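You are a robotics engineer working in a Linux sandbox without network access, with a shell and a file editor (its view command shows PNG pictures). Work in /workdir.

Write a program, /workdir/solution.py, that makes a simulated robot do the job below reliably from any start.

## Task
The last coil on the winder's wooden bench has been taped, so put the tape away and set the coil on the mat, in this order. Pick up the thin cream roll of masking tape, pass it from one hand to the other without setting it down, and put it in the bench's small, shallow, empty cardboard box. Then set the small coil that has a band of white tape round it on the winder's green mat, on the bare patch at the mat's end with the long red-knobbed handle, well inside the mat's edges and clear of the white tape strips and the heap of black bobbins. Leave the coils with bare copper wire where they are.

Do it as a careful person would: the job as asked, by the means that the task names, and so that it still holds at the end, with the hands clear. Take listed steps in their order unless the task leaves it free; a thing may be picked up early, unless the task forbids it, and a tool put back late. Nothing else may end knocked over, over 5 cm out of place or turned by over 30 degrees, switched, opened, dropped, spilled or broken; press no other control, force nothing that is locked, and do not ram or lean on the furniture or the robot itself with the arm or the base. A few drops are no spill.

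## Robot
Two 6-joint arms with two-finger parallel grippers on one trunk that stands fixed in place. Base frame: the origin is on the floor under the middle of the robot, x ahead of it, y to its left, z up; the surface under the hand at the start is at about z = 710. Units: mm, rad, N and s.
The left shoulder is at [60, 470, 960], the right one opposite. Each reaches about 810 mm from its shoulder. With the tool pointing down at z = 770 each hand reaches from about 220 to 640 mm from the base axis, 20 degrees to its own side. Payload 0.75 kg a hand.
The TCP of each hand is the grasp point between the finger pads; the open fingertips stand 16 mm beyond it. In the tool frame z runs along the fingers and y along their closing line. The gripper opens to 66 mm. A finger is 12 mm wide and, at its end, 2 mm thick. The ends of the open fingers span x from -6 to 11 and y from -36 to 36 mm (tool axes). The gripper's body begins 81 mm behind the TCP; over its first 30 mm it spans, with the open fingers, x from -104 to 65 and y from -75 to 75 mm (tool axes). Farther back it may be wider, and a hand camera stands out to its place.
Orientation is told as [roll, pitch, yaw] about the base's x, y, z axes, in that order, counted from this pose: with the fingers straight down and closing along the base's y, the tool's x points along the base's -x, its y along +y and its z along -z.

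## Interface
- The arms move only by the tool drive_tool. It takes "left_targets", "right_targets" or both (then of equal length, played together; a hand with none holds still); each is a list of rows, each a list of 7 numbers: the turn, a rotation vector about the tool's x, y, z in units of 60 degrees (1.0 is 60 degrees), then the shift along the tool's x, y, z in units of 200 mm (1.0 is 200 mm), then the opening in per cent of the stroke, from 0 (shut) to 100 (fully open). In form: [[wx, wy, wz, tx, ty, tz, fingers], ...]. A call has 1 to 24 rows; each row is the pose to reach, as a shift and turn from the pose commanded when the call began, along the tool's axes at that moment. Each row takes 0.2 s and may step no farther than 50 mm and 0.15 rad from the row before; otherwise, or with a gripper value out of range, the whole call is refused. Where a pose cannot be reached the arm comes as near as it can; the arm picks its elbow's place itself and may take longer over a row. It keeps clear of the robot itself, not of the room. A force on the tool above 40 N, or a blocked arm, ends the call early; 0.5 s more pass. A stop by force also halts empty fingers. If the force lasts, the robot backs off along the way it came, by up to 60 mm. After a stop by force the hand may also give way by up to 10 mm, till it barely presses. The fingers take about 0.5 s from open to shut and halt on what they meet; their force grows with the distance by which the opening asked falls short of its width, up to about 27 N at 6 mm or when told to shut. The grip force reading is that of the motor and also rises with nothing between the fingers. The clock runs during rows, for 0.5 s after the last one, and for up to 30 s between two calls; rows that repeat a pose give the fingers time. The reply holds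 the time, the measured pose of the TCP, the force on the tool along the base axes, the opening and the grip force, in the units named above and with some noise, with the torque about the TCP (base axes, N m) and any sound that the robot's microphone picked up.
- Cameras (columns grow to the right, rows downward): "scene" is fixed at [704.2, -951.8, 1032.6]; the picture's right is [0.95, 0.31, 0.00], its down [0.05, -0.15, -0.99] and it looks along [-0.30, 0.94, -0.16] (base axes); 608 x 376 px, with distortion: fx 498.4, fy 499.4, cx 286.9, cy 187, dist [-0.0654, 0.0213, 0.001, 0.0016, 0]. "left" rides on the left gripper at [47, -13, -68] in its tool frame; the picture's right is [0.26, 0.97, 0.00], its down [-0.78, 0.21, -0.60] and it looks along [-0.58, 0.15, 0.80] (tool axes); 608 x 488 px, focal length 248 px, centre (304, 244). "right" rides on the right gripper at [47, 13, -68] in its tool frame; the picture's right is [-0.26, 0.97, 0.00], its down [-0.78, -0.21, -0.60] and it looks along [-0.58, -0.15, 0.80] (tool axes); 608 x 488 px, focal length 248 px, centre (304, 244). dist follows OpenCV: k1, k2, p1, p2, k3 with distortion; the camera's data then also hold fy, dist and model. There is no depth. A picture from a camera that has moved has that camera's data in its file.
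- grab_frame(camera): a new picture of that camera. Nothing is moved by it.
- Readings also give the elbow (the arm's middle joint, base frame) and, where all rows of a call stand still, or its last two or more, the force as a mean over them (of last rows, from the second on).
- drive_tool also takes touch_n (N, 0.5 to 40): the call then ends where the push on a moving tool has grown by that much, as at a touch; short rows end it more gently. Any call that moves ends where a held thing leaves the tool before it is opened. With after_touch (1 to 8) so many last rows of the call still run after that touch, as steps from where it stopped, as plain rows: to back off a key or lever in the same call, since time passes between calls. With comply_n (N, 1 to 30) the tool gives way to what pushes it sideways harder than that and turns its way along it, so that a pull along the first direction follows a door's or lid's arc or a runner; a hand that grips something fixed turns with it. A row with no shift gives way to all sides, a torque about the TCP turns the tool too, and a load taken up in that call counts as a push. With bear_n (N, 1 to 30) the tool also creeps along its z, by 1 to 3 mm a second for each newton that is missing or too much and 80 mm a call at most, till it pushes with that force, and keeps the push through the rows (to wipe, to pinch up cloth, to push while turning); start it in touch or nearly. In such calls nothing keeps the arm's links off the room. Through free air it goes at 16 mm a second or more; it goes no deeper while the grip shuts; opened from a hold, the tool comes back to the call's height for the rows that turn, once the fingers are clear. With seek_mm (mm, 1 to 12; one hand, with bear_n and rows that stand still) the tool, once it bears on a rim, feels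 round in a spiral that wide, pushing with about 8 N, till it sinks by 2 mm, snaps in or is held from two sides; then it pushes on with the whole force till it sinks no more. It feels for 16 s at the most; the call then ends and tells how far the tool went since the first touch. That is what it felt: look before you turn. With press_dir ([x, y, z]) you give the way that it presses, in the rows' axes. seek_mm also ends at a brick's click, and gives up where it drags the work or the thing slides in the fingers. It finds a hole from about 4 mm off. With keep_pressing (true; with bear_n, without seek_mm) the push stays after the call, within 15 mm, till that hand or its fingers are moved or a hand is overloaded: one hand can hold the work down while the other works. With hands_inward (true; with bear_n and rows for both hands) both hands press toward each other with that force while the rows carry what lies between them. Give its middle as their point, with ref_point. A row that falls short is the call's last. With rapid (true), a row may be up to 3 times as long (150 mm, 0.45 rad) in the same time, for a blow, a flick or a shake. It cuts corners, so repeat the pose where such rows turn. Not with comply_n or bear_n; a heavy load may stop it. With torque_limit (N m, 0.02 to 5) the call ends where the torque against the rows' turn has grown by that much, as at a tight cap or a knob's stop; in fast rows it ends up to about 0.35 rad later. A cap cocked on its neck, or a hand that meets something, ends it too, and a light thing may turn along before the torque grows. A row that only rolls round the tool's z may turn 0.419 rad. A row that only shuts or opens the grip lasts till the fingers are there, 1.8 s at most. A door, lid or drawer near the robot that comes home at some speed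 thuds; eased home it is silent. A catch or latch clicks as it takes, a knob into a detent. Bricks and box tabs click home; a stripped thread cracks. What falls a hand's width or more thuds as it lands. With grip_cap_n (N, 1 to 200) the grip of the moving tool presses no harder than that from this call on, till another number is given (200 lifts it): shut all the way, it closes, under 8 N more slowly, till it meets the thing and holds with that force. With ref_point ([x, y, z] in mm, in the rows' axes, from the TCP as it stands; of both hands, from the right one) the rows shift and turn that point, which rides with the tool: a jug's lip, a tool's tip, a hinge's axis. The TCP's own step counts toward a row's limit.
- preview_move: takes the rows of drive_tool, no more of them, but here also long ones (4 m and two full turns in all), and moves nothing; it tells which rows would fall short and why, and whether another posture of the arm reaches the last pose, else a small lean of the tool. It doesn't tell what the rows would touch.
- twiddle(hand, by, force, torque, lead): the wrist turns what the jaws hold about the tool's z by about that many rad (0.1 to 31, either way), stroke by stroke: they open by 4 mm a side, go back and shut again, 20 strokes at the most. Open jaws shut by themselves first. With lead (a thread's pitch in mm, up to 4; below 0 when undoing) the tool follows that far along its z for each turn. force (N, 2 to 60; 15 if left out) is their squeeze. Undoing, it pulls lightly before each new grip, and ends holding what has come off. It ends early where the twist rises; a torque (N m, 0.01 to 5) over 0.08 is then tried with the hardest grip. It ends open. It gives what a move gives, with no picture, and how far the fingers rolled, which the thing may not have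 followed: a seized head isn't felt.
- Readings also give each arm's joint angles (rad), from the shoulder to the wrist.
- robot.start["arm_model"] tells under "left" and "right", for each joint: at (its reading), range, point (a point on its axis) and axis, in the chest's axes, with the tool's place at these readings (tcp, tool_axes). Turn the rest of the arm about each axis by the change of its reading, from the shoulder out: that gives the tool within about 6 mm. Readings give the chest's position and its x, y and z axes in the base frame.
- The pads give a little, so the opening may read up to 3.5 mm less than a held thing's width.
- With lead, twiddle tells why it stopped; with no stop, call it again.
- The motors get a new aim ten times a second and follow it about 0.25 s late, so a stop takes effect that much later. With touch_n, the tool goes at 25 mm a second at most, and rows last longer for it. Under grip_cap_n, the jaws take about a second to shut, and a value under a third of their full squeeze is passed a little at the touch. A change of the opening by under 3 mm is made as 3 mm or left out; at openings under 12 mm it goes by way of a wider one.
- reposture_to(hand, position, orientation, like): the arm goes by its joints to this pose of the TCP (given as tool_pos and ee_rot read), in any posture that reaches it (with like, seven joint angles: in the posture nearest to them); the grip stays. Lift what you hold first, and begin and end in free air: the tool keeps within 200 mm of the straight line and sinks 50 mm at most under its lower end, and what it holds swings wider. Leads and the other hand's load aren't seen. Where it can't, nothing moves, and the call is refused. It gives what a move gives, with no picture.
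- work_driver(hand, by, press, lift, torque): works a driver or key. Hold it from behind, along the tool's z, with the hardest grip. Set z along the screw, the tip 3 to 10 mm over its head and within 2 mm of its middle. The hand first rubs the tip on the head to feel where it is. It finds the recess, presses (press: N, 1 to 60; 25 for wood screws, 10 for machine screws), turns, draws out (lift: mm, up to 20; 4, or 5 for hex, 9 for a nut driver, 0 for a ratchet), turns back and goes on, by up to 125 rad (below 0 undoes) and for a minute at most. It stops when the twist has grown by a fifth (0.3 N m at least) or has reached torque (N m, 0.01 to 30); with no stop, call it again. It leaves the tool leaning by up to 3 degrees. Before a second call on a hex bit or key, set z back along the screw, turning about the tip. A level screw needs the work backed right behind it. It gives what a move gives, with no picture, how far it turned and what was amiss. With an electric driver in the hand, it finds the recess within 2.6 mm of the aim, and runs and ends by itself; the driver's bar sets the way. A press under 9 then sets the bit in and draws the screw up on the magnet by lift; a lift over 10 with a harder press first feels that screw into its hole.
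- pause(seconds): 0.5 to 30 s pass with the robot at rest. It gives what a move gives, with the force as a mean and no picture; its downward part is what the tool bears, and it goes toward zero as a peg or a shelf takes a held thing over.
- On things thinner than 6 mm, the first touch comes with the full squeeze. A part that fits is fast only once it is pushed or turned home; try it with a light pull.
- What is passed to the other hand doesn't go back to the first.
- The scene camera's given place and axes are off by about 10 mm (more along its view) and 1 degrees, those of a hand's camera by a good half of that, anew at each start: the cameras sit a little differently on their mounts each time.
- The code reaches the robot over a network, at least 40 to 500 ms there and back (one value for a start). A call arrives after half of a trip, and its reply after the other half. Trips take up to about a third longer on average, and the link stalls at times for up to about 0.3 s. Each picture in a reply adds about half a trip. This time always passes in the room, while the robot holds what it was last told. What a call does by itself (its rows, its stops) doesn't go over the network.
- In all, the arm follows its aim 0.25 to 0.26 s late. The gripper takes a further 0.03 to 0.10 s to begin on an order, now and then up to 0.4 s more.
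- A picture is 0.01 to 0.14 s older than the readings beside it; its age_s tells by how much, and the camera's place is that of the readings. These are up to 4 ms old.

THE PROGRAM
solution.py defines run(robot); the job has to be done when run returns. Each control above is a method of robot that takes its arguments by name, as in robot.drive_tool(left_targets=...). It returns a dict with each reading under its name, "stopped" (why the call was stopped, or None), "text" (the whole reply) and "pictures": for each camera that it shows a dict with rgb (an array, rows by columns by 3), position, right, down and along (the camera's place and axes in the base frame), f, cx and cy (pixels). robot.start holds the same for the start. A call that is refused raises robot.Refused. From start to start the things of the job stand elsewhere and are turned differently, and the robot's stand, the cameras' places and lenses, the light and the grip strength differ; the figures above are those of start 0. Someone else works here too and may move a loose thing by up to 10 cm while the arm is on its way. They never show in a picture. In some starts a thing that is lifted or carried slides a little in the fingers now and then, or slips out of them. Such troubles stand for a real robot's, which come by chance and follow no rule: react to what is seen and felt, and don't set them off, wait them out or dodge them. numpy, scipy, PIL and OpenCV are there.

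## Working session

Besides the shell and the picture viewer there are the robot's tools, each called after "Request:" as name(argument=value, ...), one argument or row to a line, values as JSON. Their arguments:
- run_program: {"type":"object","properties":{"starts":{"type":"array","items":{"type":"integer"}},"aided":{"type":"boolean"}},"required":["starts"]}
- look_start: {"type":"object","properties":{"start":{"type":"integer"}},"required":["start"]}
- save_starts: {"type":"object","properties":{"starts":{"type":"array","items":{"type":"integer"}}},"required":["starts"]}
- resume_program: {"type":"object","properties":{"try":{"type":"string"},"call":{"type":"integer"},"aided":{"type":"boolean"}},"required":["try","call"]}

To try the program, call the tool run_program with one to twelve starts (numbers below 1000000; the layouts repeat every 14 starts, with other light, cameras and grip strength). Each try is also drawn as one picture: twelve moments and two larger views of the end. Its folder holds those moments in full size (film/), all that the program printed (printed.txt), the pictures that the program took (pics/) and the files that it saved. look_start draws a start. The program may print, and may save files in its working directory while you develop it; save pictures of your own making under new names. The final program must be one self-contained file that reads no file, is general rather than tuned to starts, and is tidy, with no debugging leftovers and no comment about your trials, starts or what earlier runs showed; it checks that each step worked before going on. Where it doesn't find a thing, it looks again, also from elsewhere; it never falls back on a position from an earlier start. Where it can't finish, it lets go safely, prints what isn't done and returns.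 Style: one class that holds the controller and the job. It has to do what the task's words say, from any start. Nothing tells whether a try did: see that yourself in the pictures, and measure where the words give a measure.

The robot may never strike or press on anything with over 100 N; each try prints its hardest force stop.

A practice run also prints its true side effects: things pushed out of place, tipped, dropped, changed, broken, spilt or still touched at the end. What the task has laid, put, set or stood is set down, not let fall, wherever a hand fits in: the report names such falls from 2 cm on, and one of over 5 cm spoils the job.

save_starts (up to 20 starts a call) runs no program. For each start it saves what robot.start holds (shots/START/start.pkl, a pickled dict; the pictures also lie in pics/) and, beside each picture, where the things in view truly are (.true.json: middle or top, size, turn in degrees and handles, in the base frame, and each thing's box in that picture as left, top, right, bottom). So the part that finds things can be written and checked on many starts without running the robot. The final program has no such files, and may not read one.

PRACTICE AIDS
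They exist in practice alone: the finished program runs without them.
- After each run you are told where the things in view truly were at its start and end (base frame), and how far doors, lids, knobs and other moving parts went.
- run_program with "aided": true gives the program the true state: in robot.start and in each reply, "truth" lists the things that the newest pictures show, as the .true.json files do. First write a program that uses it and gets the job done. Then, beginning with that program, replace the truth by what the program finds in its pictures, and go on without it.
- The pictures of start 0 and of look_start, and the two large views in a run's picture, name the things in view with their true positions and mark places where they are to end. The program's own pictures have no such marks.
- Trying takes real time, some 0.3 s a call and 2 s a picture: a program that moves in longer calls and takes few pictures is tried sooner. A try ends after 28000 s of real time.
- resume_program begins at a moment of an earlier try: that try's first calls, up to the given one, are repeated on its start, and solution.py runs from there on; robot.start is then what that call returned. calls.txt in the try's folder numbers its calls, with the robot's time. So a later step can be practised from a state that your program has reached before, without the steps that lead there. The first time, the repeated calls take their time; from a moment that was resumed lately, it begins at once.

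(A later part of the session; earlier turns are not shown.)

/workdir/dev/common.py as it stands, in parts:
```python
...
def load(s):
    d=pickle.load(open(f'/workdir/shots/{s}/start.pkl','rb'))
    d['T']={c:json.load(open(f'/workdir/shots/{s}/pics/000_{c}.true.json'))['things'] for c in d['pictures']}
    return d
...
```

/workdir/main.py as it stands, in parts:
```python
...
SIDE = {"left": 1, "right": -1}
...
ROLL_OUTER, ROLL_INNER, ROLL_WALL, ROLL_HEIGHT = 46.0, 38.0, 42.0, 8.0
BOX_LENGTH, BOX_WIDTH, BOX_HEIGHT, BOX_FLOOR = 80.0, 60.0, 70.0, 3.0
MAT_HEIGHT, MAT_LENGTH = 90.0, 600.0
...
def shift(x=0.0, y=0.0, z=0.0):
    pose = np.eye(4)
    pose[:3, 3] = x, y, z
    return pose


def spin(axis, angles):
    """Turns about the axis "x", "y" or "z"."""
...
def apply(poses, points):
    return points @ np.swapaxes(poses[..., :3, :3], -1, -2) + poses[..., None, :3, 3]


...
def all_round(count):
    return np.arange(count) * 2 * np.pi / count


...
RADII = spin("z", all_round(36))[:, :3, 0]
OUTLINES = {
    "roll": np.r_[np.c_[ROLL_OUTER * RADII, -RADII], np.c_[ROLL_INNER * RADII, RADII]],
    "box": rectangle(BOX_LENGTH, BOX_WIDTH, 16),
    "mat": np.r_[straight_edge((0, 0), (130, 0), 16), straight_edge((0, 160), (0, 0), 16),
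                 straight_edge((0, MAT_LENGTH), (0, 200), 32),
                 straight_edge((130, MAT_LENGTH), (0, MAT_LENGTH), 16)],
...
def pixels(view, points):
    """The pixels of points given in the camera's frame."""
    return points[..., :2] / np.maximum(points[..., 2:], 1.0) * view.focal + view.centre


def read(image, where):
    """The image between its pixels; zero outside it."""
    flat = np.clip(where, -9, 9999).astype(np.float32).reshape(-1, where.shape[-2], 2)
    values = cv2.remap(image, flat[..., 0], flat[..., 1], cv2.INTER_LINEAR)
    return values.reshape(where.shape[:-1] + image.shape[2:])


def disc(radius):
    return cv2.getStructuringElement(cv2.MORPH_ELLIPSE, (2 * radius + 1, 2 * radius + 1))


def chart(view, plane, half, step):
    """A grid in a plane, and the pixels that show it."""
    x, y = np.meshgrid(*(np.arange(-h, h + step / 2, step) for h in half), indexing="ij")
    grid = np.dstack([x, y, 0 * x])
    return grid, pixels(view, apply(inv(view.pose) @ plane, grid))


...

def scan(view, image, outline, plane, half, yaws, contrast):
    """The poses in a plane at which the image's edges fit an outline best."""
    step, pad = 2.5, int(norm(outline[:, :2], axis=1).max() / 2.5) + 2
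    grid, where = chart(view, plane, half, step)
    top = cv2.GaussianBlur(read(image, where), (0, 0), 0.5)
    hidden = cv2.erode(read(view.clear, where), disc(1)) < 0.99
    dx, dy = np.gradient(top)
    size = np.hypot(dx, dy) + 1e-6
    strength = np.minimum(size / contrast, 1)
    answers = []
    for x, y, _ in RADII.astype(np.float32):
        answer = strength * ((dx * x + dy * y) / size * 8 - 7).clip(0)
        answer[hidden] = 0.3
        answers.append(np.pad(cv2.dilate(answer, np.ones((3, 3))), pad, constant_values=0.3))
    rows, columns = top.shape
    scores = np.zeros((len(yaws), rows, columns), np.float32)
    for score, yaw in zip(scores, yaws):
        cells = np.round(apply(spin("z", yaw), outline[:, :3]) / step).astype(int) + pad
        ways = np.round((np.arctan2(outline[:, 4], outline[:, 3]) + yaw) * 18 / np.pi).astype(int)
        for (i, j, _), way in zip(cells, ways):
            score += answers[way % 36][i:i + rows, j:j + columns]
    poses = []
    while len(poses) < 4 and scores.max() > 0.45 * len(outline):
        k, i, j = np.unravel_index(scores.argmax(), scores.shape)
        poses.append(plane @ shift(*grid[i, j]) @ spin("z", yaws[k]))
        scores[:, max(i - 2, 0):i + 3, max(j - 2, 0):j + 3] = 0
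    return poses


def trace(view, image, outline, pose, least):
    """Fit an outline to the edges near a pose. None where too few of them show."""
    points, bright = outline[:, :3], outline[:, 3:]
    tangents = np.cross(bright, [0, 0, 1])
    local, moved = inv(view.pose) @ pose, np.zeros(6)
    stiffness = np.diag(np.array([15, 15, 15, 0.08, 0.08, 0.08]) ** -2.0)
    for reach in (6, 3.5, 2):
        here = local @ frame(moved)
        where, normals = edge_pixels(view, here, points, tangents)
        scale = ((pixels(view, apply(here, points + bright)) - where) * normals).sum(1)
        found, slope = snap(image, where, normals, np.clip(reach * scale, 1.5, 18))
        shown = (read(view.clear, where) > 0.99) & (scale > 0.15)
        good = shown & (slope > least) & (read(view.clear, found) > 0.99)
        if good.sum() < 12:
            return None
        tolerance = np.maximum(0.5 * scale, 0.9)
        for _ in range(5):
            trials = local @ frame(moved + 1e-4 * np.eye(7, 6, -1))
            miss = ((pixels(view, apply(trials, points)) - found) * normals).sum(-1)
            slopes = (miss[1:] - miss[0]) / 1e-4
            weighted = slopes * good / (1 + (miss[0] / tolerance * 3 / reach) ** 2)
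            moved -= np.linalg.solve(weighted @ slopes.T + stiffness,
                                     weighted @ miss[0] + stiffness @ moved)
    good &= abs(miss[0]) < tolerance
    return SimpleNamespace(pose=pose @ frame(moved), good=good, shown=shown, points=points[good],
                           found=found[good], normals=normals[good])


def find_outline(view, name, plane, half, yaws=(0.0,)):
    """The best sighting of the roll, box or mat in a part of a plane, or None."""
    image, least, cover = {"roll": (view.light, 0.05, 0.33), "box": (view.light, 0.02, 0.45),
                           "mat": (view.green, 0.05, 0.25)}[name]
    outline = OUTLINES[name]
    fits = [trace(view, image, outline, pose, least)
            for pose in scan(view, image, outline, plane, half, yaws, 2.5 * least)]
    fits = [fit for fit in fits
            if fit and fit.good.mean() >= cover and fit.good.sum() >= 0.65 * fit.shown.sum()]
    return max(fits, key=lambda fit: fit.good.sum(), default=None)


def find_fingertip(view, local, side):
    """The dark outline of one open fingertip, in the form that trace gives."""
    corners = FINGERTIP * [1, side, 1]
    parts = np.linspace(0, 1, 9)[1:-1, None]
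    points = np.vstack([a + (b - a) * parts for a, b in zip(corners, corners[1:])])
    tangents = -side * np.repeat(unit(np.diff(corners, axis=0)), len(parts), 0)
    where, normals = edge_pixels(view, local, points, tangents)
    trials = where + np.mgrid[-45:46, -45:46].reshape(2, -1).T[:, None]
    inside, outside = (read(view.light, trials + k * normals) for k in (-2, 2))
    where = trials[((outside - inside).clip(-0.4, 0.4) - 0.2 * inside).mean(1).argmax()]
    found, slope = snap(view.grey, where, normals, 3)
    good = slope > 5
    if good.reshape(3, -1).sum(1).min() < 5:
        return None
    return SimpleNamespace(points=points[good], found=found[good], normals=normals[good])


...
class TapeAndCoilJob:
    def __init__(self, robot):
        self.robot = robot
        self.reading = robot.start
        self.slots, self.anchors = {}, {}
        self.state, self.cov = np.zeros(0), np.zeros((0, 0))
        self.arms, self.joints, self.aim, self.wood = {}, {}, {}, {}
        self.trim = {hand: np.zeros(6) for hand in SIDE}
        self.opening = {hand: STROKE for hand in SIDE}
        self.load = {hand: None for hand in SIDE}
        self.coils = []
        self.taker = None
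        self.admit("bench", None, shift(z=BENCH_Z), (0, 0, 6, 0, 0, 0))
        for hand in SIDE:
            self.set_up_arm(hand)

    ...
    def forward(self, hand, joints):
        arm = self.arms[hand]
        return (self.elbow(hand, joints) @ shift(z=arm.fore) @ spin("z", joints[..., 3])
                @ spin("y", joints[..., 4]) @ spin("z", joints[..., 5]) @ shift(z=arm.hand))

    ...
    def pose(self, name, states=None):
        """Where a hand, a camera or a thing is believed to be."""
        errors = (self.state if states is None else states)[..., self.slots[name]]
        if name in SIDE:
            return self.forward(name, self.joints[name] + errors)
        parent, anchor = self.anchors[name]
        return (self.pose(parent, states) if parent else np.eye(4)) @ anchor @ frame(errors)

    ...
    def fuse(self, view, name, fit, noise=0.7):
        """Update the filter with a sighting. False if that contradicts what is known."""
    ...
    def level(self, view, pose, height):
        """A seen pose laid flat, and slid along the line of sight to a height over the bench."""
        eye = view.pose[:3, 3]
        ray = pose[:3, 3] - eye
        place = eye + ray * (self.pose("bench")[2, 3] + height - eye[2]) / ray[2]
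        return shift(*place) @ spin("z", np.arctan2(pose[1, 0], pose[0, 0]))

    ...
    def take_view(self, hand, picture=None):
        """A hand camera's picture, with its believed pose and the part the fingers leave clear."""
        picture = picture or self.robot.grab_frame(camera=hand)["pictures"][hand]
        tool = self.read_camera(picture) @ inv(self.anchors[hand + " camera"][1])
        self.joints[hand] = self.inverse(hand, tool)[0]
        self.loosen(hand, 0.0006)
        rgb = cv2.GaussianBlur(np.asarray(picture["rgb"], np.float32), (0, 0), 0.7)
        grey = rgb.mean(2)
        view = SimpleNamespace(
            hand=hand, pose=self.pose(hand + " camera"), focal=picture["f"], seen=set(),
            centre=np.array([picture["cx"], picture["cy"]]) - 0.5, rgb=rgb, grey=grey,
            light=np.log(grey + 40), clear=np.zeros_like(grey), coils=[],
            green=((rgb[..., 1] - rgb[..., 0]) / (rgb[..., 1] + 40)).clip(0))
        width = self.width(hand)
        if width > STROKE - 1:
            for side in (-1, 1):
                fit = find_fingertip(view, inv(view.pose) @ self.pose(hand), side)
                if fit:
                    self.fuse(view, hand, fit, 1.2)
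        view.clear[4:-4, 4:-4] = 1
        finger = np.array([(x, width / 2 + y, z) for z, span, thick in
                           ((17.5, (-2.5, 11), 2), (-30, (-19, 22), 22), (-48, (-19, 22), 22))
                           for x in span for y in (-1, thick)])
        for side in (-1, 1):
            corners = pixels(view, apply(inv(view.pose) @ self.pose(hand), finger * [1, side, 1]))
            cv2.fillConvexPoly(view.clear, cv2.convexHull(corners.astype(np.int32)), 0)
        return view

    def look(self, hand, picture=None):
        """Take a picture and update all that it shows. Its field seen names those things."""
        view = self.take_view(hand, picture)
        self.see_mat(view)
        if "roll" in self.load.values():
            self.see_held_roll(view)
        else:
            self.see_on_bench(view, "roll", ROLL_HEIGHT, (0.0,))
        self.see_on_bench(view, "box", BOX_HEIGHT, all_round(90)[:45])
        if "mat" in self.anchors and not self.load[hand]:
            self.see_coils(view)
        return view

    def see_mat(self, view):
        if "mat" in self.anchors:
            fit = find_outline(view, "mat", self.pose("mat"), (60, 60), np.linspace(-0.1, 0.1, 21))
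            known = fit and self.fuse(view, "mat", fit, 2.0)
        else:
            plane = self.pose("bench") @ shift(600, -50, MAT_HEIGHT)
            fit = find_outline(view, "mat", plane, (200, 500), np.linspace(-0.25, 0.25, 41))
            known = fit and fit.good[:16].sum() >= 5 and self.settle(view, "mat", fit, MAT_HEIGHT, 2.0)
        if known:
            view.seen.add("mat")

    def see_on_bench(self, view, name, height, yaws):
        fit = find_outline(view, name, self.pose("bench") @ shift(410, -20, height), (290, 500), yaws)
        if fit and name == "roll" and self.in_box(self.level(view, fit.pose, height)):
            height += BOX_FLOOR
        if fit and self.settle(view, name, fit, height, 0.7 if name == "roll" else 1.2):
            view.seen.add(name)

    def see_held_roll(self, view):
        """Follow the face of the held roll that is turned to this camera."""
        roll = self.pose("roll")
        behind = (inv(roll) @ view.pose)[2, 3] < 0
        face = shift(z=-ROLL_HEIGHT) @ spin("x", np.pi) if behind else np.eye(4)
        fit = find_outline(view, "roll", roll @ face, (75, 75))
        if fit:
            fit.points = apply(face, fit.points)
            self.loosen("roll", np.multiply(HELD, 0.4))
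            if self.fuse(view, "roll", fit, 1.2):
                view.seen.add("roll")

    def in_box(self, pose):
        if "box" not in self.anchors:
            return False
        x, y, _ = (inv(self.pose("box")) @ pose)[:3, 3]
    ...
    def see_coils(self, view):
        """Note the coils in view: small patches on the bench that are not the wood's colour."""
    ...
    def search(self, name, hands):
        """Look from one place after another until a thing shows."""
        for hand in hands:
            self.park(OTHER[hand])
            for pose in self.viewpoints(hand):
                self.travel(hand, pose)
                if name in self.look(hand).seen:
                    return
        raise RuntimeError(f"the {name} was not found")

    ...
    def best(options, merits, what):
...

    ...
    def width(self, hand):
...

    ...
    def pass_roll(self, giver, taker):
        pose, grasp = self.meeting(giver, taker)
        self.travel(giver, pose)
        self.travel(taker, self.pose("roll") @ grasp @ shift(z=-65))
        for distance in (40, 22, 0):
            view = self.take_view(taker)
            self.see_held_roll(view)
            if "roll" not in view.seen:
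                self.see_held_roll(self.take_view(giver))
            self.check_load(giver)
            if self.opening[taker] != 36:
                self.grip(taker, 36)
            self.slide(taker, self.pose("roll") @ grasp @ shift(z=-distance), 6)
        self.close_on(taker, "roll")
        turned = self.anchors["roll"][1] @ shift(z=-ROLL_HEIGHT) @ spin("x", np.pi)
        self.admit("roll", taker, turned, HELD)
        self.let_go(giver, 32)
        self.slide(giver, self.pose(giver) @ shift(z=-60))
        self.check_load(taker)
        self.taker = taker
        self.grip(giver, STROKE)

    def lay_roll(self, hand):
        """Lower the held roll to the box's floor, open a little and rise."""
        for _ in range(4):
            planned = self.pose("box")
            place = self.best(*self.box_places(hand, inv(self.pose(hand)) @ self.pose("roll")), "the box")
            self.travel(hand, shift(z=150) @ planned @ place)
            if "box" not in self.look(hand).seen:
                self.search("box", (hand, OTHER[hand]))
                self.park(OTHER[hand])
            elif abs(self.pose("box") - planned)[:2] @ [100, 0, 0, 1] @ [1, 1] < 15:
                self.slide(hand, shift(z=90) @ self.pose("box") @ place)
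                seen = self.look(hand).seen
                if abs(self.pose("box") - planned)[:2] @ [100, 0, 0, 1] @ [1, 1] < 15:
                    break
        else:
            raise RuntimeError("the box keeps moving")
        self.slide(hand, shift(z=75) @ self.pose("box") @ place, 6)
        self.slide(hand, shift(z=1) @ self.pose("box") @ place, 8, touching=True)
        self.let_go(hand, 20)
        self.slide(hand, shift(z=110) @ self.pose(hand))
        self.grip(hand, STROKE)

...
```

View /workdir/pics/a.png

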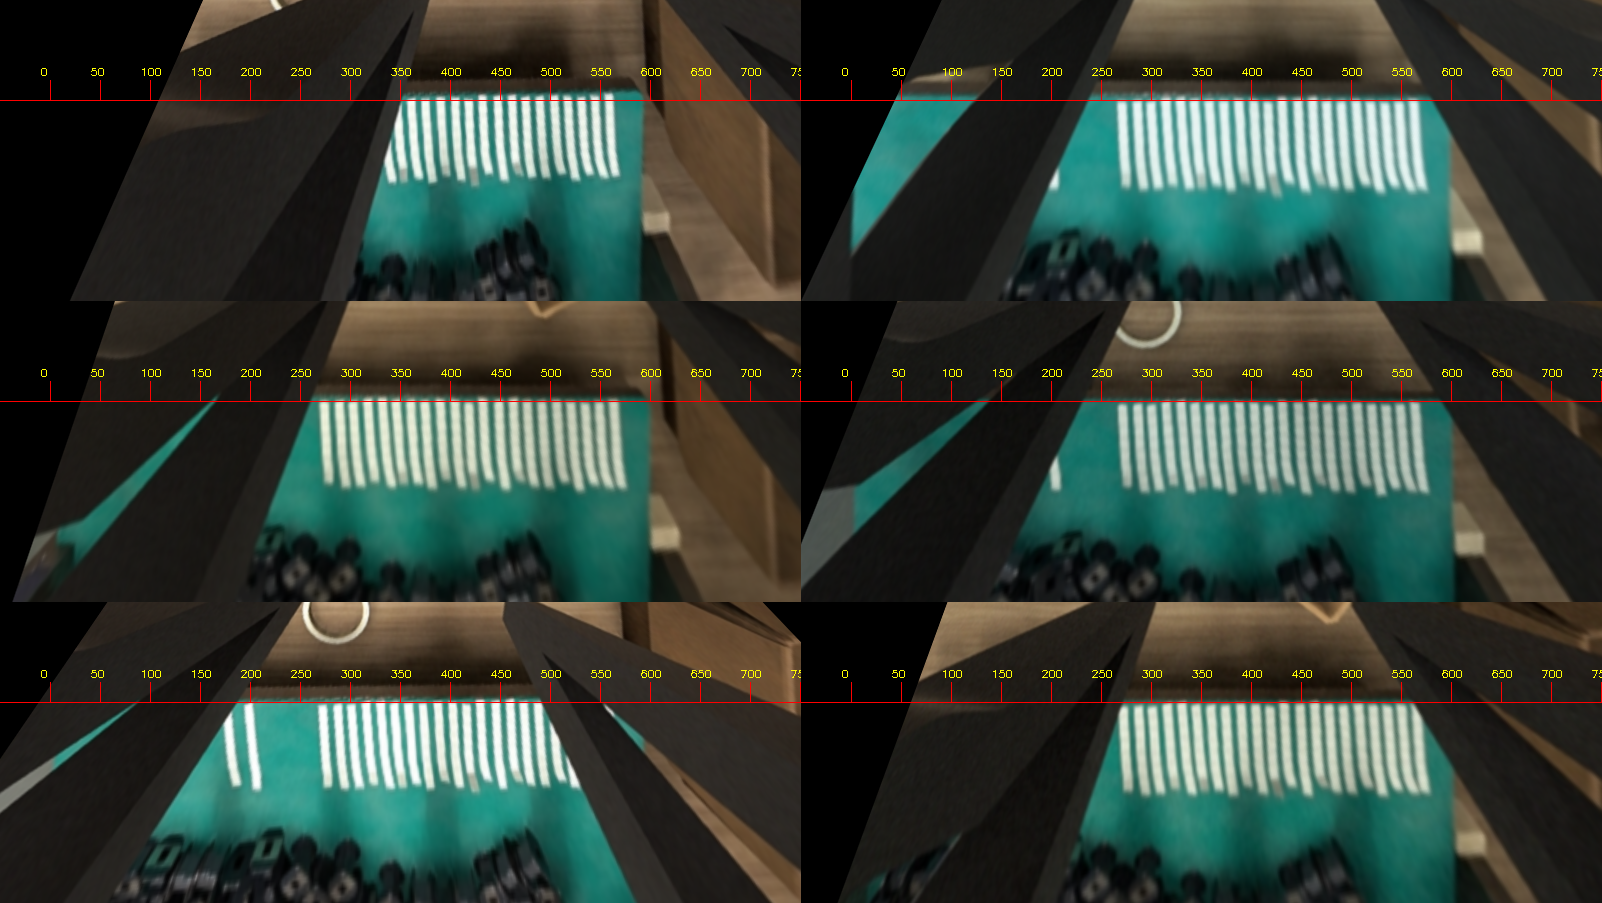

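```bash
cd /workdir && df -h . | tail -1 && python - <<'EOF'
s=open('main.py').read()
old=s[s.index('def scan('):s.index('def trace(')]
new='''def scan(view, image, outline, plane, half, yaws, contrast):
    """The poses in a part of a plane at which the image's edges fit an outline best."""
    step = 2.5
    cells = np.round(apply(spin("z", yaws), outline[:, :3])[..., :2] / step).astype(int)
    ways = np.round(np.add.outer(yaws, np.arctan2(outline[:, 4], outline[:, 3])) * 18 / np.pi).astype(int) % 36
    pad = abs(cells).max((0, 1))
    grid, where = chart(view, plane, half + pad * step, step)
    dx, dy = np.gradient(cv2.GaussianBlur(read(image, where), (0, 0), 0.5))
    hidden = cv2.erode(read(view.clear, where), disc(1)) < 0.99
    size = np.hypot(dx, dy) + 1e-6
    answers = {}
    for way in np.unique(ways):
        x, y, _ = RADII[way].astype(np.float32)
        answer = np.minimum(size / contrast, 1) * ((dx * x + dy * y) / size * 8 - 7).clip(0)
        answer[hidden] = 0.3
        answers[way] = cv2.dilate(answer, np.ones((3, 3)))
    rows, columns = hidden.shape - 2 * pad
    scores = np.zeros((len(yaws), rows, columns), np.float32)
    for score, turned_cells, turned_ways in zip(scores, cells, ways):
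        for (i, j), way in zip(turned_cells + pad, turned_ways):
            score += answers[way][i:i + rows, j:j + columns]
    poses = []
    while len(poses) < 4 and scores.max() > 0.45 * len(outline):
        k, i, j = np.unravel_index(scores.argmax(), scores.shape)
        poses.append(plane @ shift(*grid[i + pad[0], j + pad[1]]) @ spin("z", yaws[k]))
        scores[:, max(i - 2, 0):i + 3, max(j - 2, 0):j + 3] = 0
    return poses


'''
s=s.replace(old,new)
s=s.replace("for pose in scan(view, image, outline, plane, half, yaws, 2.5 * least)]","for pose in scan(view, image, outline, plane, half, np.array(yaws), 2.5 * least)]")
s=s.replace("shift(410, -20, height), (290, 500), yaws)","shift(410, -60, height), (270, 460), yaws)")
s=s.replace('''plane = self.pose("bench") @ shift(600, -50, MAT_HEIGHT)
            fit = find_outline(view, "mat", plane, (200, 500), np.linspace(-0.25, 0.25, 41))''','''plane = self.pose("bench") @ shift(580, -330, MAT_HEIGHT)
            fit = find_outline(view, "mat", plane, (150, 220), np.linspace(-0.25, 0.25, 41))''')
open('main.py','w').write(s)
EOF
cat > dev/t_fit.py <<'EOF'
import sys,time; sys.path[:0]=['dev','.']
from common import load,montage,np,cv2
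import main as M
from types import SimpleNamespace as NS
np.set_printoptions(precision=0)
for s in (map(int,sys.argv[1:]) if sys.argv[1:] else range(28)):
    d=load(s); J=M.TapeAndCoilJob(NS(start=d)); T={t['name'].split()[-1]:t for t in d['T']['scene'] if t['name'] in('started masking tape roll','empty packing box','green mat','taped coil')}
    o=[]
    for h in ('right','left'):
        v=J.take_view(h,d['pictures'][h])
        f=M.find_outline(v,'box',J.pose('bench')@M.shift(410,-60,70),(270,460),M.all_round(90)[:45])
        if f: o.append(f"{h} box {(J.level(v,f.pose,70)[:3,3]-T['box']['centre'])[:2]} good {f.good.reshape(4,-1).sum(1)} shown {f.shown.reshape(4,-1).sum(1)}")
    print(s,*o)
EOF
python dev/t_fit.py; python dev/t_start.py
```

```text
/dev/vda        252G  2.0G   80G   3% /
0 right box [ 249. -482.] good [14 16 16  1] shown [16 16 16 16] left box [-25.  -8.] good [ 3 16 16  7] shown [ 3 16 16  7]
1 right box [ 190. -459.] good [ 1 15 12 14] shown [16 16 12 14] left box [ -8. -13.] good [16 13 16 16] shown [16 13 16 16]
2 left box [ 6. -1.] good [11 15 16 10] shown [11 16 16 10]
3 right box [  98. -516.] good [ 0  9 16  7] shown [ 0 14 16 13] left box [11.  5.] good [16 16 13 11] shown [16 16 14 11]
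4 right box [  71. -453.] good [14  2 15 13] shown [16 16 16 16] left box [ 0. 12.] good [ 6 13 14  3] shown [ 6 14 14  3]
5 right box [ -81. -643.] good [16 15  6 11] shown [16 16 16 16] left box [  0. -10.] good [ 9 16 16 16] shown [ 9 16 16 16]
6 right box [ 201. -495.] good [12 16 16  1] shown [16 16 16 16] left box [-7. -3.] good [16 16 16 14] shown [16 16 16 16]
7 right box [ 249. -335.] good [13 16 14  3] shown [16 16 16 16] left box [ 4. 11.] good [11 14 12 15] shown [15 16 13 15]
8 left box [-9. -5.] good [16 16 16 16] shown [16 16 16 16]
9 left box [14. 20.] good [ 4 13 12  0] shown [ 7 16 12  0]
10 left box [11. 11.] good [16 16 16 16] shown [16 16 16 16]
11 right box [ 334. -342.] good [10 16  8  0] shown [16 16 14  4] left box [-10.  -5.] good [14 16  1  0] shown [14 16  1  0]
12 right box [ 190. -489.] good [ 0 11 16 16] shown [16 16 16 16] left box [ -3. -10.] good [16 16  3 13] shown [16 16  3 13]
13 right box [  -1. -428.] good [ 7 13 14  1] shown [12 16 16  5]
14 right box [ 241. -437.] good [ 1 16 16 16] shown [16 16 16 16] left box [-21.  -5.] good [ 4 16 16  8] shown [ 4 16 16  8]
15 left box [ -2. -15.] good [16 16 15 16] shown [16 16 16 16]
16 right box [ -43. -684.] good [ 6  7 15 14] shown [16 10 16 16] left box [7. 2.] good [ 3 16 16 11] shown [ 3 16 16 11]
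17 right box [  17. -542.] good [14 14  7  7] shown [16 16 16 16]
18 left box [-4. 15.] good [ 6 16 16  2] shown [ 6 16 16  3]
19 right box [ -20. -664.] good [ 2  9 16 15] shown [16 16 16 16] left box [ 1. -8.] good [ 6 14 16 16] shown [ 6 15 16 16]
20 left box [-9. -4.] good [16 16 16 14] shown [16 16 16 15]
21 right box [ 243. -331.] good [13 16 16  1] shown [16 16 16 16] left box [-2.  8.] good [ 0 15 16  7] shown [ 0 16 16  7]
22 left box [-7. -6.] good [16 16 16 16] shown [16 16 16 16]
23 right box [ 232. -302.] good [ 0  9 16 15] shown [ 2 15 16 16]
24 right box [ -7. -15.] good [15 16 14 11] shown [15 16 14 11] left box [12.  8.] good [16  8 16 16] shown [16  8 16 16]
25 right box [ 217. -311.] good [ 0 14 16 16] shown [16 16 16 16] left box [-10.  -3.] good [14 16  1  0] shown [14 16  1  0]
26 left box [ -7. -12.] good [16 16  0 11] shown [16 16  0 11]
27 right box [  23. -418.] good [ 9  4 16 15] shown [16 16 16 16]
0 0.7s ['bmr', 'bmr'] mat[-0.  1.] roll[2. 3.] box[3. 2.] z713 [10. -4.]0.83/0.0/0
1 0.7s ['bmr', 'b'] mat[-6. -0.] roll[-1. -1.] box[-15.  -1.] z710 [-3. -0.]0.78/0.0/1 [ -39. -117.]0.67/1.0/1
2 0.7s ['mr', 'bm'] mat[-0.  1.] roll[-1. -1.] box[4. 0.] z711 [ 2. -2.]0.76/None/0 [ -22. -114.]0.80/None/0
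3 0.7s ['mr', 'bmr'] mat[ 3. 12.] roll[ 1. 12.] box[1. 4.] z713 [ 8. 11.]0.73/0.0/2
4 0.7s ['mr', 'br'] mat[-3.  9.] roll[ 5. 11.] box[8. 9.] z714 [ 9. 11.]0.84/0.0/3
5 0.7s ['bmr', 'br'] mat[-4.  3.] roll[-1.  2.] box[-1. -1.] z711 [-1.  4.]0.76/None/0 [ -68. -123.]0.79/None/0
6 0.7s ['bmr', 'bmr'] mat[  9. -30.] roll[-33.   0.] box[6. 4.] z712 [ 3. -3.]0.72/None/0 [ -85. -105.]0.91/None/0
7 0.7s ['mr', 'bm'] mat[-2.  3.] roll[-3. -4.] box[4. 4.] z712 [-5. -1.]0.76/0.0/0 [-104. -127.]0.75/1.0/2
8 0.7s ['mr', 'bmr'] mat[-4.  1.] roll[-2. -0.] box[-1.  2.] z709 [1. 1.]0.71/0.0/1 [-152. -102.]0.86/None/0
9 0.6s ['bmr', 'br'] mat[-1.  2.] roll[5. 2.] box[ 8. -2.] z711 
10 0.7s ['mr', 'bmr'] mat[-3. -2.] roll[2. 0.] box[5. 1.] z710 [-1. -2.]0.75/0.0/2
11 0.6s ['br', 'br'] roll[2. 1.] box[1. 2.] z712 
12 0.8s ['mr', 'bmr'] mat[2. 2.] roll[-1. -1.] box[-9. -3.] z710 [ 2. -2.]0.83/0.0/2 [ -97. -124.]0.83/None/0 [ 86. 567.]0.27/None/0
13 0.6s ['bmr', 'br'] mat[ 1. -2.] roll[-6. -2.] box[-5. -3.] z709 
14 0.7s ['bm', 'bm'] mat[-12.   4.] box[2. 8.] z711 [-4.  5.]0.63/None/0 [-181. -118.]0.81/None/0
15 0.7s ['mr', 'bm'] mat[-0.  6.] roll[-4.  5.] box[-9.  1.] z711 [ -38. -113.]0.69/None/0
16 0.7s ['bm', 'bm'] mat[-9. -7.] box[ 7. -5.] z712 [-3.  1.]0.81/0.0/3 [ -28. -116.]0.61/0.6/1
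17 0.7s ['mr', 'm'] mat[ 2. -9.] roll[ 7. -3.] z706 [-4.  5.]0.87/None/0 [ 30. 232.]0.30/None/0
18 0.7s ['mr', 'br'] mat[ 1. 12.] roll[ 3. 11.] box[8. 8.] z715 [10.  9.]0.70/0.0/2 [-123. -102.]0.69/None/0
19 0.8s ['bmr', 'br'] mat[-18.   5.] roll[-7.  7.] box[-2.  1.] z714 [-12.  13.]0.74/None/0 [ -78. -113.]0.84/None/0 [127. 575.]0.27/None/0
20 0.8s ['mr', 'bmr'] mat[-7.  2.] roll[-2.  2.] box[1. 3.] z711 [-2. -0.]0.54/None/0 [ -88. -100.]0.78/None/0 [-16. 598.]0.23/None/0
21 0.8s ['bmr', 'br'] mat[-1.  4.] roll[-1.  5.] box[1. 6.] z711 [-3.  6.]0.81/0.0/2 [-105. -132.]0.87/None/0 [-136.   99.]0.31/None/0
22 0.8s ['bmr', 'bmr'] mat[6. 6.] roll[5. 4.] box[-3.  5.] z712 [14. 10.]0.51/None/0 [-141.  -93.]0.74/None/0
23 0.6s ['bmr', ''] mat[ 9. -9.] roll[16. -7.] box[ 248. -321.] z710 
24 0.8s ['bmr', 'bmr'] mat[-3. -6.] roll[ 2. -2.] box[ 3. -2.] z710 [ 1. -2.]0.73/0.0/0 [-183. -102.]0.82/None/0
25 0.7s ['bmr', 'bmr'] mat[-2.  7.] roll[0. 4.] box[2. 5.] z712 [-4.  3.]0.84/None/0
26 0.7s ['mr', 'bmr'] mat[  6. -17.] roll[ 9. -6.] box[-3.  1.] z706 [-6. -0.]0.76/None/0
27 0.7s ['mr', 'r'] mat[-18.  -2.] roll[-2.  0.] z712 [-1.  6.]0.78/None/0 [ -31. -100.]0.81/None/0
```

```bash
cd /workdir && cat > dev/t_fit.py <<'EOF'
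import sys,time; sys.path[:0]=['dev','.']
from common import load,montage,np,cv2
import main as M
from types import SimpleNamespace as NS
np.set_printoptions(precision=2)
for s in (map(int,sys.argv[1:]) if sys.argv[1:] else range(28)):
    d=load(s); J=M.TapeAndCoilJob(NS(start=d)); T={t['name'].split()[-1]:t for t in d['T']['scene'] if t['name'] in('started masking tape roll','empty packing box','green mat','taped coil')}
    o=[]
    for h in ('right','left'):
        v=J.take_view(h,d['pictures'][h])
        f=M.find_outline(v,'box',J.pose('bench')@M.shift(410,-60,70),(270,460),M.all_round(90)[:45])
        if f:
            g,w=M.chart(v,f.pose,(80,60),4); c=M.read(v.rgb,w)[M.read(v.clear,w)>.99]
            r=(c[:,0]-c[:,2])/(c[:,0]+c[:,2]+10)
            ok=np.linalg.norm((J.level(v,f.pose,70)[:3,3]-T['box']['centre'])[:2])<50
            o.append(f"{h} {'TRUE ' if ok else 'false'} {f.good.sum()/f.shown.sum():.2f} {np.percentile(r,[3,10,50,90])}")
    print(s,*o)
EOF
python dev/t_fit.py
```

```text
0 right false 0.73 [-0.29  0.08  0.09  0.1 ] left TRUE  1.00 [0.26 0.26 0.28 0.31]
1 right false 0.72 [0.13 0.2  0.21 0.23] left TRUE  1.00 [0.21 0.22 0.24 0.28]
2 left TRUE  0.98 [0.3  0.3  0.31 0.35]
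3 right false 0.74 [0.13 0.14 0.29 0.39] left TRUE  0.98 [0.25 0.26 0.27 0.31]
4 right false 0.69 [0.06 0.14 0.27 0.34] left TRUE  0.97 [0.24 0.25 0.29 0.35]
5 right false 0.75 [0.09 0.14 0.28 0.35] left TRUE  1.00 [0.29 0.29 0.31 0.34]
6 right false 0.70 [-0.5  -0.1   0.2   0.21] left TRUE  0.97 [0.28 0.29 0.31 0.34]
7 right false 0.72 [-0.46  0.2   0.25  0.26] left TRUE  0.88 [0.31 0.31 0.33 0.36]
8 left TRUE  1.00 [0.22 0.23 0.24 0.29]
9 left TRUE  0.83 [0.27 0.28 0.29 0.34]
10 left TRUE  1.00 [0.24 0.25 0.26 0.3 ]
11 right false 0.68 [-0.52 -0.41  0.25  0.26] left TRUE  1.00 [0.25 0.26 0.27 0.3 ]
12 right false 0.67 [0.13 0.18 0.19 0.2 ] left TRUE  1.00 [0.24 0.24 0.26 0.28]
13 right false 0.71 [0.11 0.17 0.3  0.4 ]
14 right false 0.77 [0.17 0.22 0.24 0.25] left TRUE  1.00 [0.26 0.27 0.29 0.32]
15 left TRUE  0.98 [0.25 0.26 0.27 0.32]
16 right false 0.72 [0.05 0.13 0.29 0.37] left TRUE  1.00 [0.31 0.32 0.33 0.36]
17 right false 0.66 [0.04 0.08 0.22 0.29]
18 left TRUE  0.98 [0.27 0.28 0.29 0.33]
19 right false 0.66 [0.05 0.09 0.23 0.3 ] left TRUE  0.98 [0.25 0.25 0.27 0.3 ]
20 left TRUE  0.98 [0.29 0.29 0.31 0.34]
21 right false 0.72 [-0.52  0.16  0.18  0.19] left TRUE  0.97 [0.24 0.24 0.26 0.3 ]
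22 left TRUE  1.00 [0.24 0.25 0.27 0.3 ]
23 right false 0.82 [-0.37  0.22  0.24  0.26]
24 right TRUE  1.00 [0.27 0.27 0.29 0.34] left TRUE  1.00 [0.26 0.27 0.29 0.34]
25 right false 0.72 [0.13 0.18 0.19 0.21] left TRUE  1.00 [0.23 0.24 0.25 0.28]
26 left TRUE  1.00 [0.25 0.26 0.29 0.32]
27 right false 0.69 [0.06 0.09 0.23 0.3 ]
```

```bash
cd /workdir && python - <<'EOF'
s=open('main.py').read()
old=s[s.index('def find_outline('):s.index('def find_fingertip(')]
new='''def is_cardboard(view, fit):
    """Whether a seen rim is evenly brown on both sides of its edge."""
    rim = OUTLINES["box"][fit.shown]
    points = np.r_[rim[:, :3] - 3 * rim[:, 3:], rim[:, :3] + 3 * rim[:, 3:]]
    red, _, blue = read(view.rgb, pixels(view, apply(inv(view.pose) @ fit.pose, points))).T
    least, usual = np.percentile((red - blue) / (red + blue + 10), [8, 50])
    return least > max(0.6 * usual, 0.08)


def find_outline(view, name, plane, half, yaws=(0.0,)):
    """The best sighting of the roll, box or mat in a part of a plane, or None."""
    image, least, cover, share = {"roll": (view.light, 0.05, 0.33, 0.65), "box": (view.light, 0.02, 0.45, 0.78),
                                  "mat": (view.green, 0.05, 0.25, 0.6)}[name]
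    outline = OUTLINES[name]
    fits = [trace(view, image, outline, pose, least)
            for pose in scan(view, image, outline, plane, half, np.array(yaws), 2.5 * least)]
    fits = [fit for fit in fits
            if fit and fit.good.mean() >= cover and fit.good.sum() >= share * fit.shown.sum()
            and (name != "box" or is_cardboard(view, fit))]
    return max(fits, key=lambda fit: fit.good.sum(), default=None)


'''
s=s.replace(old,new)
s=s.replace('''        for side in (-1, 1):
            corners = pixels(view, apply(inv(view.pose) @ self.pose(hand), finger * [1, side, 1]))
            cv2.fillConvexPoly(view.clear, cv2.convexHull(corners.astype(np.int32)), 0)
        return view
''','''        for side in (-1, 1):
            hide(view, self.pose(hand), finger * [1, side, 1])
        return view
''')
s=s.replace('''def chart(view''','''def hide(view, pose, corners):
    """Mark the part of the picture that a convex body covers."""
    where = pixels(view, apply(inv(view.pose) @ pose, corners))
    cv2.fillConvexPoly(view.clear, cv2.convexHull(where.astype(np.int32)), 0)


def chart(view''')
s=s.replace('''        self.see_mat(view)
        if "roll" in self.load.values():
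            self.see_held_roll(view)
        else:
            self.see_on_bench(view, "roll", ROLL_HEIGHT, (0.0,))
''','''        if "roll" in self.load.values():
            self.see_held_roll(view)
        else:
            self.see_on_bench(view, "roll", ROLL_HEIGHT, (0.0,))
        self.see_mat(view)
''')
s=s.replace('''            if self.fuse(view, "roll", fit, 1.2):
                view.seen.add("roll")
''','''            if self.fuse(view, "roll", fit, 1.2):
                view.seen.add("roll")
        piece = np.array(list(itertools.product((ROLL_INNER - 2, ROLL_OUTER + 2), (-5, 5), (1, -ROLL_HEIGHT - 1))))
        for turn in spin("z", all_round(36)):
            hide(view, self.pose("roll") @ turn, piece)
''')
s=s.replace('''        self.taker = None
''','''        self.taker = self.coil_goal = None
''')
s=s.replace("                seen = self.look(hand).seen\n","                self.look(hand)\n")
open('main.py','w').write(s)
EOF
cat > devtail.py <<'EOF'


# ===================== practice tail =====================
import pickle as _pickle, time as _time, traceback as _tb, functools as _ft
np.set_printoptions(precision=1, suppress=True, linewidth=170)
_NAMES = {'started masking tape roll': 'roll', 'empty packing box': 'box', 'green mat': 'mat', 'taped coil': 'coil'}


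class _Rec:
    def __init__(s, robot):
        s.r, s.start, s.Refused, s.log, s.truth, s.npic = robot, robot.start, robot.Refused, [], {}, 0
        s.note(robot.start)

    def note(s, rep):
        if 'truth' in rep:
            t = rep['truth']; t = t['things'] if isinstance(t, dict) else t
            s.truth = {_NAMES[x['name']]: x for x in t if x['name'] in _NAMES}

    def pack(s, rep):
        rep = dict(rep)
        if rep.get('pictures'):
            rep['pictures'] = {c: dict(p, rgb=cv2.imencode('.png', np.asarray(p['rgb'], np.uint8))[1]) for c, p in rep['pictures'].items()}
        return rep

    def __getattr__(s, n):
        def f(**k):
            try:
                rep = getattr(s.r, n)(**k)
            except s.Refused as e:
                s.log.append((n, k, str(e))); print('   REFUSED', n, e); raise
            s.log.append((n, k, s.pack(rep))); s.note(rep)
            return rep
        return f


def _trace(J, rec):
    def state():
        return f"[{len(rec.log)} t={J.reading['time']:.0f}]"

    def wrap(n, after=None):
        g = getattr(J, n)
        def f(*a, **k):
            if not after: print(state(), n.upper(), *[x for x in a if isinstance(x, str)])
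            out = g(*a, **k)
            if after: after(out, *a, **k)
            return out
        setattr(J, n, f)

    def errs():
        o = []
        for n, t in rec.truth.items():
            if n in J.anchors:
                off = {'roll': -4, 'box': -35, 'coil': -9.5, 'mat': 0}[n]
                tr = np.array(t['top']) - [55, 95, 0] if n == 'mat' else np.array(t['centre'])
                o.append(f"{n}{(J.pose(n) @ shift(z=off))[:3, 3] - tr}" + (f"tilt{t['tilt']}" if t.get('tilt') else ''))
        return o

    def looked(v, hand, *a):
        held = ''
        if 'roll' in J.anchors and J.anchors['roll'][0] in SIDE:
            H = inv(J.pose(J.anchors['roll'][0])) @ J.pose('roll'); held = f"held {H[:3, 3]} n {np.degrees(H[:2, 2])}"
        print(state(), '  look', hand, sorted(v.seen), *errs(), 'z%.1f' % J.pose('bench')[2, 3], held,
              *[f"c{c.pose[:2, 3]}{c.score:.2f}/{c.copper if c.copper is None else round(c.copper, 2)}/{c.detail:.0f}" for c in v.coils])

    def moved(out, hand, path, pace, touching=False):
        e = J.pose(hand)[:3, 3] - J.forward(hand, path[-1])[:3, 3]
        print(state(), '  move', hand, J.pose(hand)[:3, 3], 'miss', e, 'F', J.reading[hand + '_contact_force'], 'w', J.width(hand), 'T' * touching, J.reading.get('sound', ''))

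    def gripped(out, hand, opening):
        print(state(), '  grip', hand, opening, '->', J.width(hand), J.reading[hand + '_finger_force'], 'F', J.reading[hand + '_contact_force'])
    wrap('look', looked); wrap('follow', moved); wrap('grip', gripped)
    for n in ('survey', 'search', 'pick_roll', 'pass_roll', 'lay_roll', 'inspect', 'pick_coil', 'set_coil', 'recover'):
        if hasattr(J, n): wrap(n)


def run(robot):
    rec = _Rec(robot)
    t0 = _time.process_time()
    try:
        J = TapeAndCoilJob(rec)
        _trace(J, rec)
        J.run()
    except Exception:
        print(_tb.format_exc())
    finally:
        print('cpu %.0f s' % (_time.process_time() - t0))
        if not getattr(robot, 'replay', False) is True:
            _pickle.dump((rec.pack(robot.start), rec.log), open('log.pkl', 'wb'))
EOF
sed -i "s/if not getattr(robot, 'replay', False) is True:/if type(robot).__name__ != 'Replay':/" devtail.py
python - <<'EOF'
s=open('/workdir/main.py').read()
s=s.replace('''            view = self.take_view(taker)
            self.see_held_roll(view)
            if "roll" not in view.seen:
                self.see_held_roll(self.take_view(giver))
''','''            if "roll" not in self.look(taker).seen:
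                self.look(giver)
''')
open('/workdir/main.py','w').write(s)
EOF
python dev/t_start.py; cat main.py devtail.py > solution.py
```

```text
0 0.6s ['mr', 'bmr'] mat[-5.  1.] roll[1. 3.] box[3. 4.] z714 [ 9. -3.]0.83/0.0/0
1 0.5s ['mr', 'b'] mat[-4. -0.] roll[ 1. -1.] box[-15.  -1.] z711 [ 0. -0.]0.78/0.0/1 [ -36. -117.]0.66/1.0/1
2 0.6s ['mr', 'bm'] mat[-0.  0.] roll[-1. -2.] box[ 4. -0.] z711 [ 2. -2.]0.76/None/0 [ -22. -113.]0.80/None/0
3 0.5s ['mr', 'bmr'] mat[ 3. 10.] roll[ 1. 10.] box[1. 3.] z714 [ 7. 10.]0.74/0.0/2
4 0.5s ['mr', 'bmr'] mat[-5.  9.] roll[0. 9.] box[ 5. 11.] z715 [ 2. 12.]0.83/0.0/3
5 0.5s ['bmr', 'br'] mat[10.  2.] roll[ 5. -2.] box[-1. -3.] z711 [10. -6.]0.76/None/0 [ -58. -133.]0.79/None/0
6 0.5s ['mr', 'bmr'] mat[-7. -1.] roll[-1.  1.] box[2. 2.] z712 [-3.  1.]0.72/None/0 [ -90. -100.]0.91/None/0
7 0.6s ['mr', 'bm'] mat[-2.  3.] roll[-3. -4.] box[4. 4.] z712 [-5. -2.]0.77/0.0/0 [-104. -127.]0.75/1.0/2
8 0.7s ['mr', 'bmr'] mat[-4.  1.] roll[-2.  2.] box[-2.  2.] z709 [-0. -2.]0.71/0.0/1 [-152. -104.]0.86/None/0
9 0.5s ['mr', 'bmr'] mat[-1.  1.] roll[3. 1.] box[6. 2.] z710 
10 0.8s ['mr', 'bmr'] mat[-4. -1.] roll[2. 1.] box[4. 2.] z710 [-1.  0.]0.75/0.0/2
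11 0.7s ['r', 'bmr'] mat[  2. 209.] roll[4. 1.] box[2. 1.] z713 
12 0.6s ['mr', 'bmr'] mat[2. 3.] roll[-1. -0.] box[-9. -3.] z710 [ 2. -1.]0.83/0.0/2 [ -97. -124.]0.83/None/0
13 0.5s ['mr', 'br'] mat[-3.  1.] roll[-3.  1.] box[-5.  1.] z712 
14 0.6s ['m', 'bm'] mat[-8.  1.] box[2. 6.] z714 [ 9. -2.]0.63/None/0 [-164. -125.]0.82/None/0
15 0.5s ['mr', 'bm'] mat[-1.  6.] roll[-4.  4.] box[-9.  1.] z711 [ -39. -113.]0.69/None/0
16 0.5s ['m', 'bm'] mat[ -7. -10.] box[ 7. -6.] z713 [-2. -1.]0.81/0.0/3 [ -25. -120.]0.61/0.6/1
17 0.5s ['mr', 'm'] mat[-1. -9.] roll[ 5. -6.] z707 [-5.  3.]0.87/None/0 [ 31. 232.]0.31/None/0
18 0.6s ['mr', 'br'] mat[ 1. 11.] roll[ 3. 11.] box[8. 8.] z715 [10.  9.]0.70/0.0/2 [-124. -102.]0.68/None/0
19 0.5s ['mr', 'br'] mat[-4.  1.] roll[-3. -4.] box[-1. -5.] z711 [ 0. -6.]0.73/None/0 [ -68. -134.]0.84/None/0 [128. 567.]0.25/None/0
20 0.6s ['mr', 'bmr'] mat[-7.  2.] roll[-2.  2.] box[1. 3.] z711 [-2.  1.]0.54/None/0 [ -88. -100.]0.78/None/0 [-15. 598.]0.24/None/0
21 0.7s ['mr', 'br'] mat[-5.  5.] roll[-6.  3.] box[-2.  6.] z712 [-8.  4.]0.81/0.0/2 [-106. -132.]0.87/None/0 [-138.   96.]0.31/None/0
22 0.6s ['mr', 'bmr'] mat[8. 6.] roll[4. 3.] box[-4.  4.] z712 [17.  5.]0.51/None/0 [-139.  -98.]0.74/None/0
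23 0.5s ['mr', ''] mat[ 1. -7.] roll[10. -3.] z710 
24 0.7s ['bmr', 'bmr'] mat[-3. -6.] roll[ 1. -2.] box[ 3. -2.] z710 [ 1. -3.]0.73/0.0/0 [-184. -102.]0.82/None/0
25 0.6s ['mr', 'bmr'] mat[0. 6.] roll[1. 2.] box[2. 4.] z711 [-4. -1.]0.84/None/0
26 0.6s ['mr', 'mr'] mat[ 3. -5.] roll[4. 1.] z702 [-5. -0.]0.76/None/0
27 0.7s ['bmr', 'mr'] mat[-9.  1.] roll[-8.  1.] box[-9. -3.] z713 [1. 3.]0.79/None/0 [ -29. -102.]0.82/None/0
```

```bash
cd /workdir && python - <<'EOF'
s=open('main.py').read()
old=s[s.index('def find_outline('):s.index('def find_fingertip(')]
new='''def is_whole_mat(view, fit):
    """Whether no green shows outside a seen outline of the mat."""
    edge = OUTLINES["mat"]
    points = np.vstack([edge[:, :3] - out * edge[:, 3:] for out in (15, 35, 55)])
    where = pixels(view, apply(inv(view.pose) @ fit.pose, points))
    return np.mean(read(view.green * view.clear, where) > 0.2) < 0.03


def find_outline(view, name, plane, half, yaws=(0.0,)):
    """The best sighting of the roll, box or mat in a part of a plane, or None."""
    image, least, cover, share, test = {"roll": (view.light, 0.05, 0.33, 0.65, None),
                                        "box": (view.light, 0.02, 0.45, 0.78, is_cardboard),
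                                        "mat": (view.green, 0.05, 0.25, 0.6, is_whole_mat)}[name]
    outline = OUTLINES[name]
    fits = [trace(view, image, outline, pose, least)
            for pose in scan(view, image, outline, plane, half, np.array(yaws), 2.5 * least)]
    fits = [fit for fit in fits
            if fit and fit.good.mean() >= cover and fit.good.sum() >= share * fit.shown.sum()
            and (test is None or test(view, fit))]
    return max(fits, key=lambda fit: fit.good.sum(), default=None)


'''
s=s.replace(old,new)
old=s[s.index('        if "roll" in self.load.values():\n            self.see_held_roll(view)'):s.index('    def see_mat(')]
new='''        held = "roll" in self.load.values()
        if held:
            self.see_held_roll(view)
        self.see_mat(view)
        if "mat" in self.anchors:
            if not held:
                self.see_on_bench(view, "roll", ROLL_HEIGHT, (260, 380), (0.0,))
            self.see_on_bench(view, "box", BOX_HEIGHT, (220, 330), all_round(90)[:45])
            if not self.load[hand]:
                self.see_coils(view)
        return view

'''
s=s.replace(old,new)
s=s.replace('''    def see_on_bench(self, view, name, height, yaws):
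        fit = find_outline(view, name, self.pose("bench") @ shift(410, -60, height), (270, 460), yaws)
''','''    def see_on_bench(self, view, name, height, half, yaws):
        """Look for a thing on the part of the bench that lies before the mat."""
        fit = find_outline(view, name, self.pose("mat") @ shift(-170, 290, height - MAT_HEIGHT), half, yaws)
''')
open('main.py','w').write(s)
EOF
python dev/t_start.py 5 11 27 23 26 17; cat main.py devtail.py > solution.py
```

```text
5 0.7s ['bmr', 'br'] mat[9. 3.] roll[ 5. -2.] box[-2. -3.] z711 [10. -6.]0.76/None/0 [ -58. -134.]0.80/None/0
11 0.2s ['', ''] z710 
27 0.6s ['bmr', 'r'] mat[-18.   1.] roll[-5. -3.] box[-7. -1.] z715 [0. 2.]0.78/None/0 [ -30. -103.]0.81/None/0
23 0.5s ['mr', ''] mat[ 1. -7.] roll[11. -4.] z709 
26 0.7s ['mr', 'br'] mat[1. 1.] roll[3. 2.] box[-13.  -4.] z711 [-6.  0.]0.76/None/0 [ 73. 568.]0.24/None/0
17 0.7s ['mr', 'm'] mat[-2. 12.] roll[-1. 11.] z712 [-3.  5.]0.87/None/0 [ 23. 214.]0.31/None/0
```

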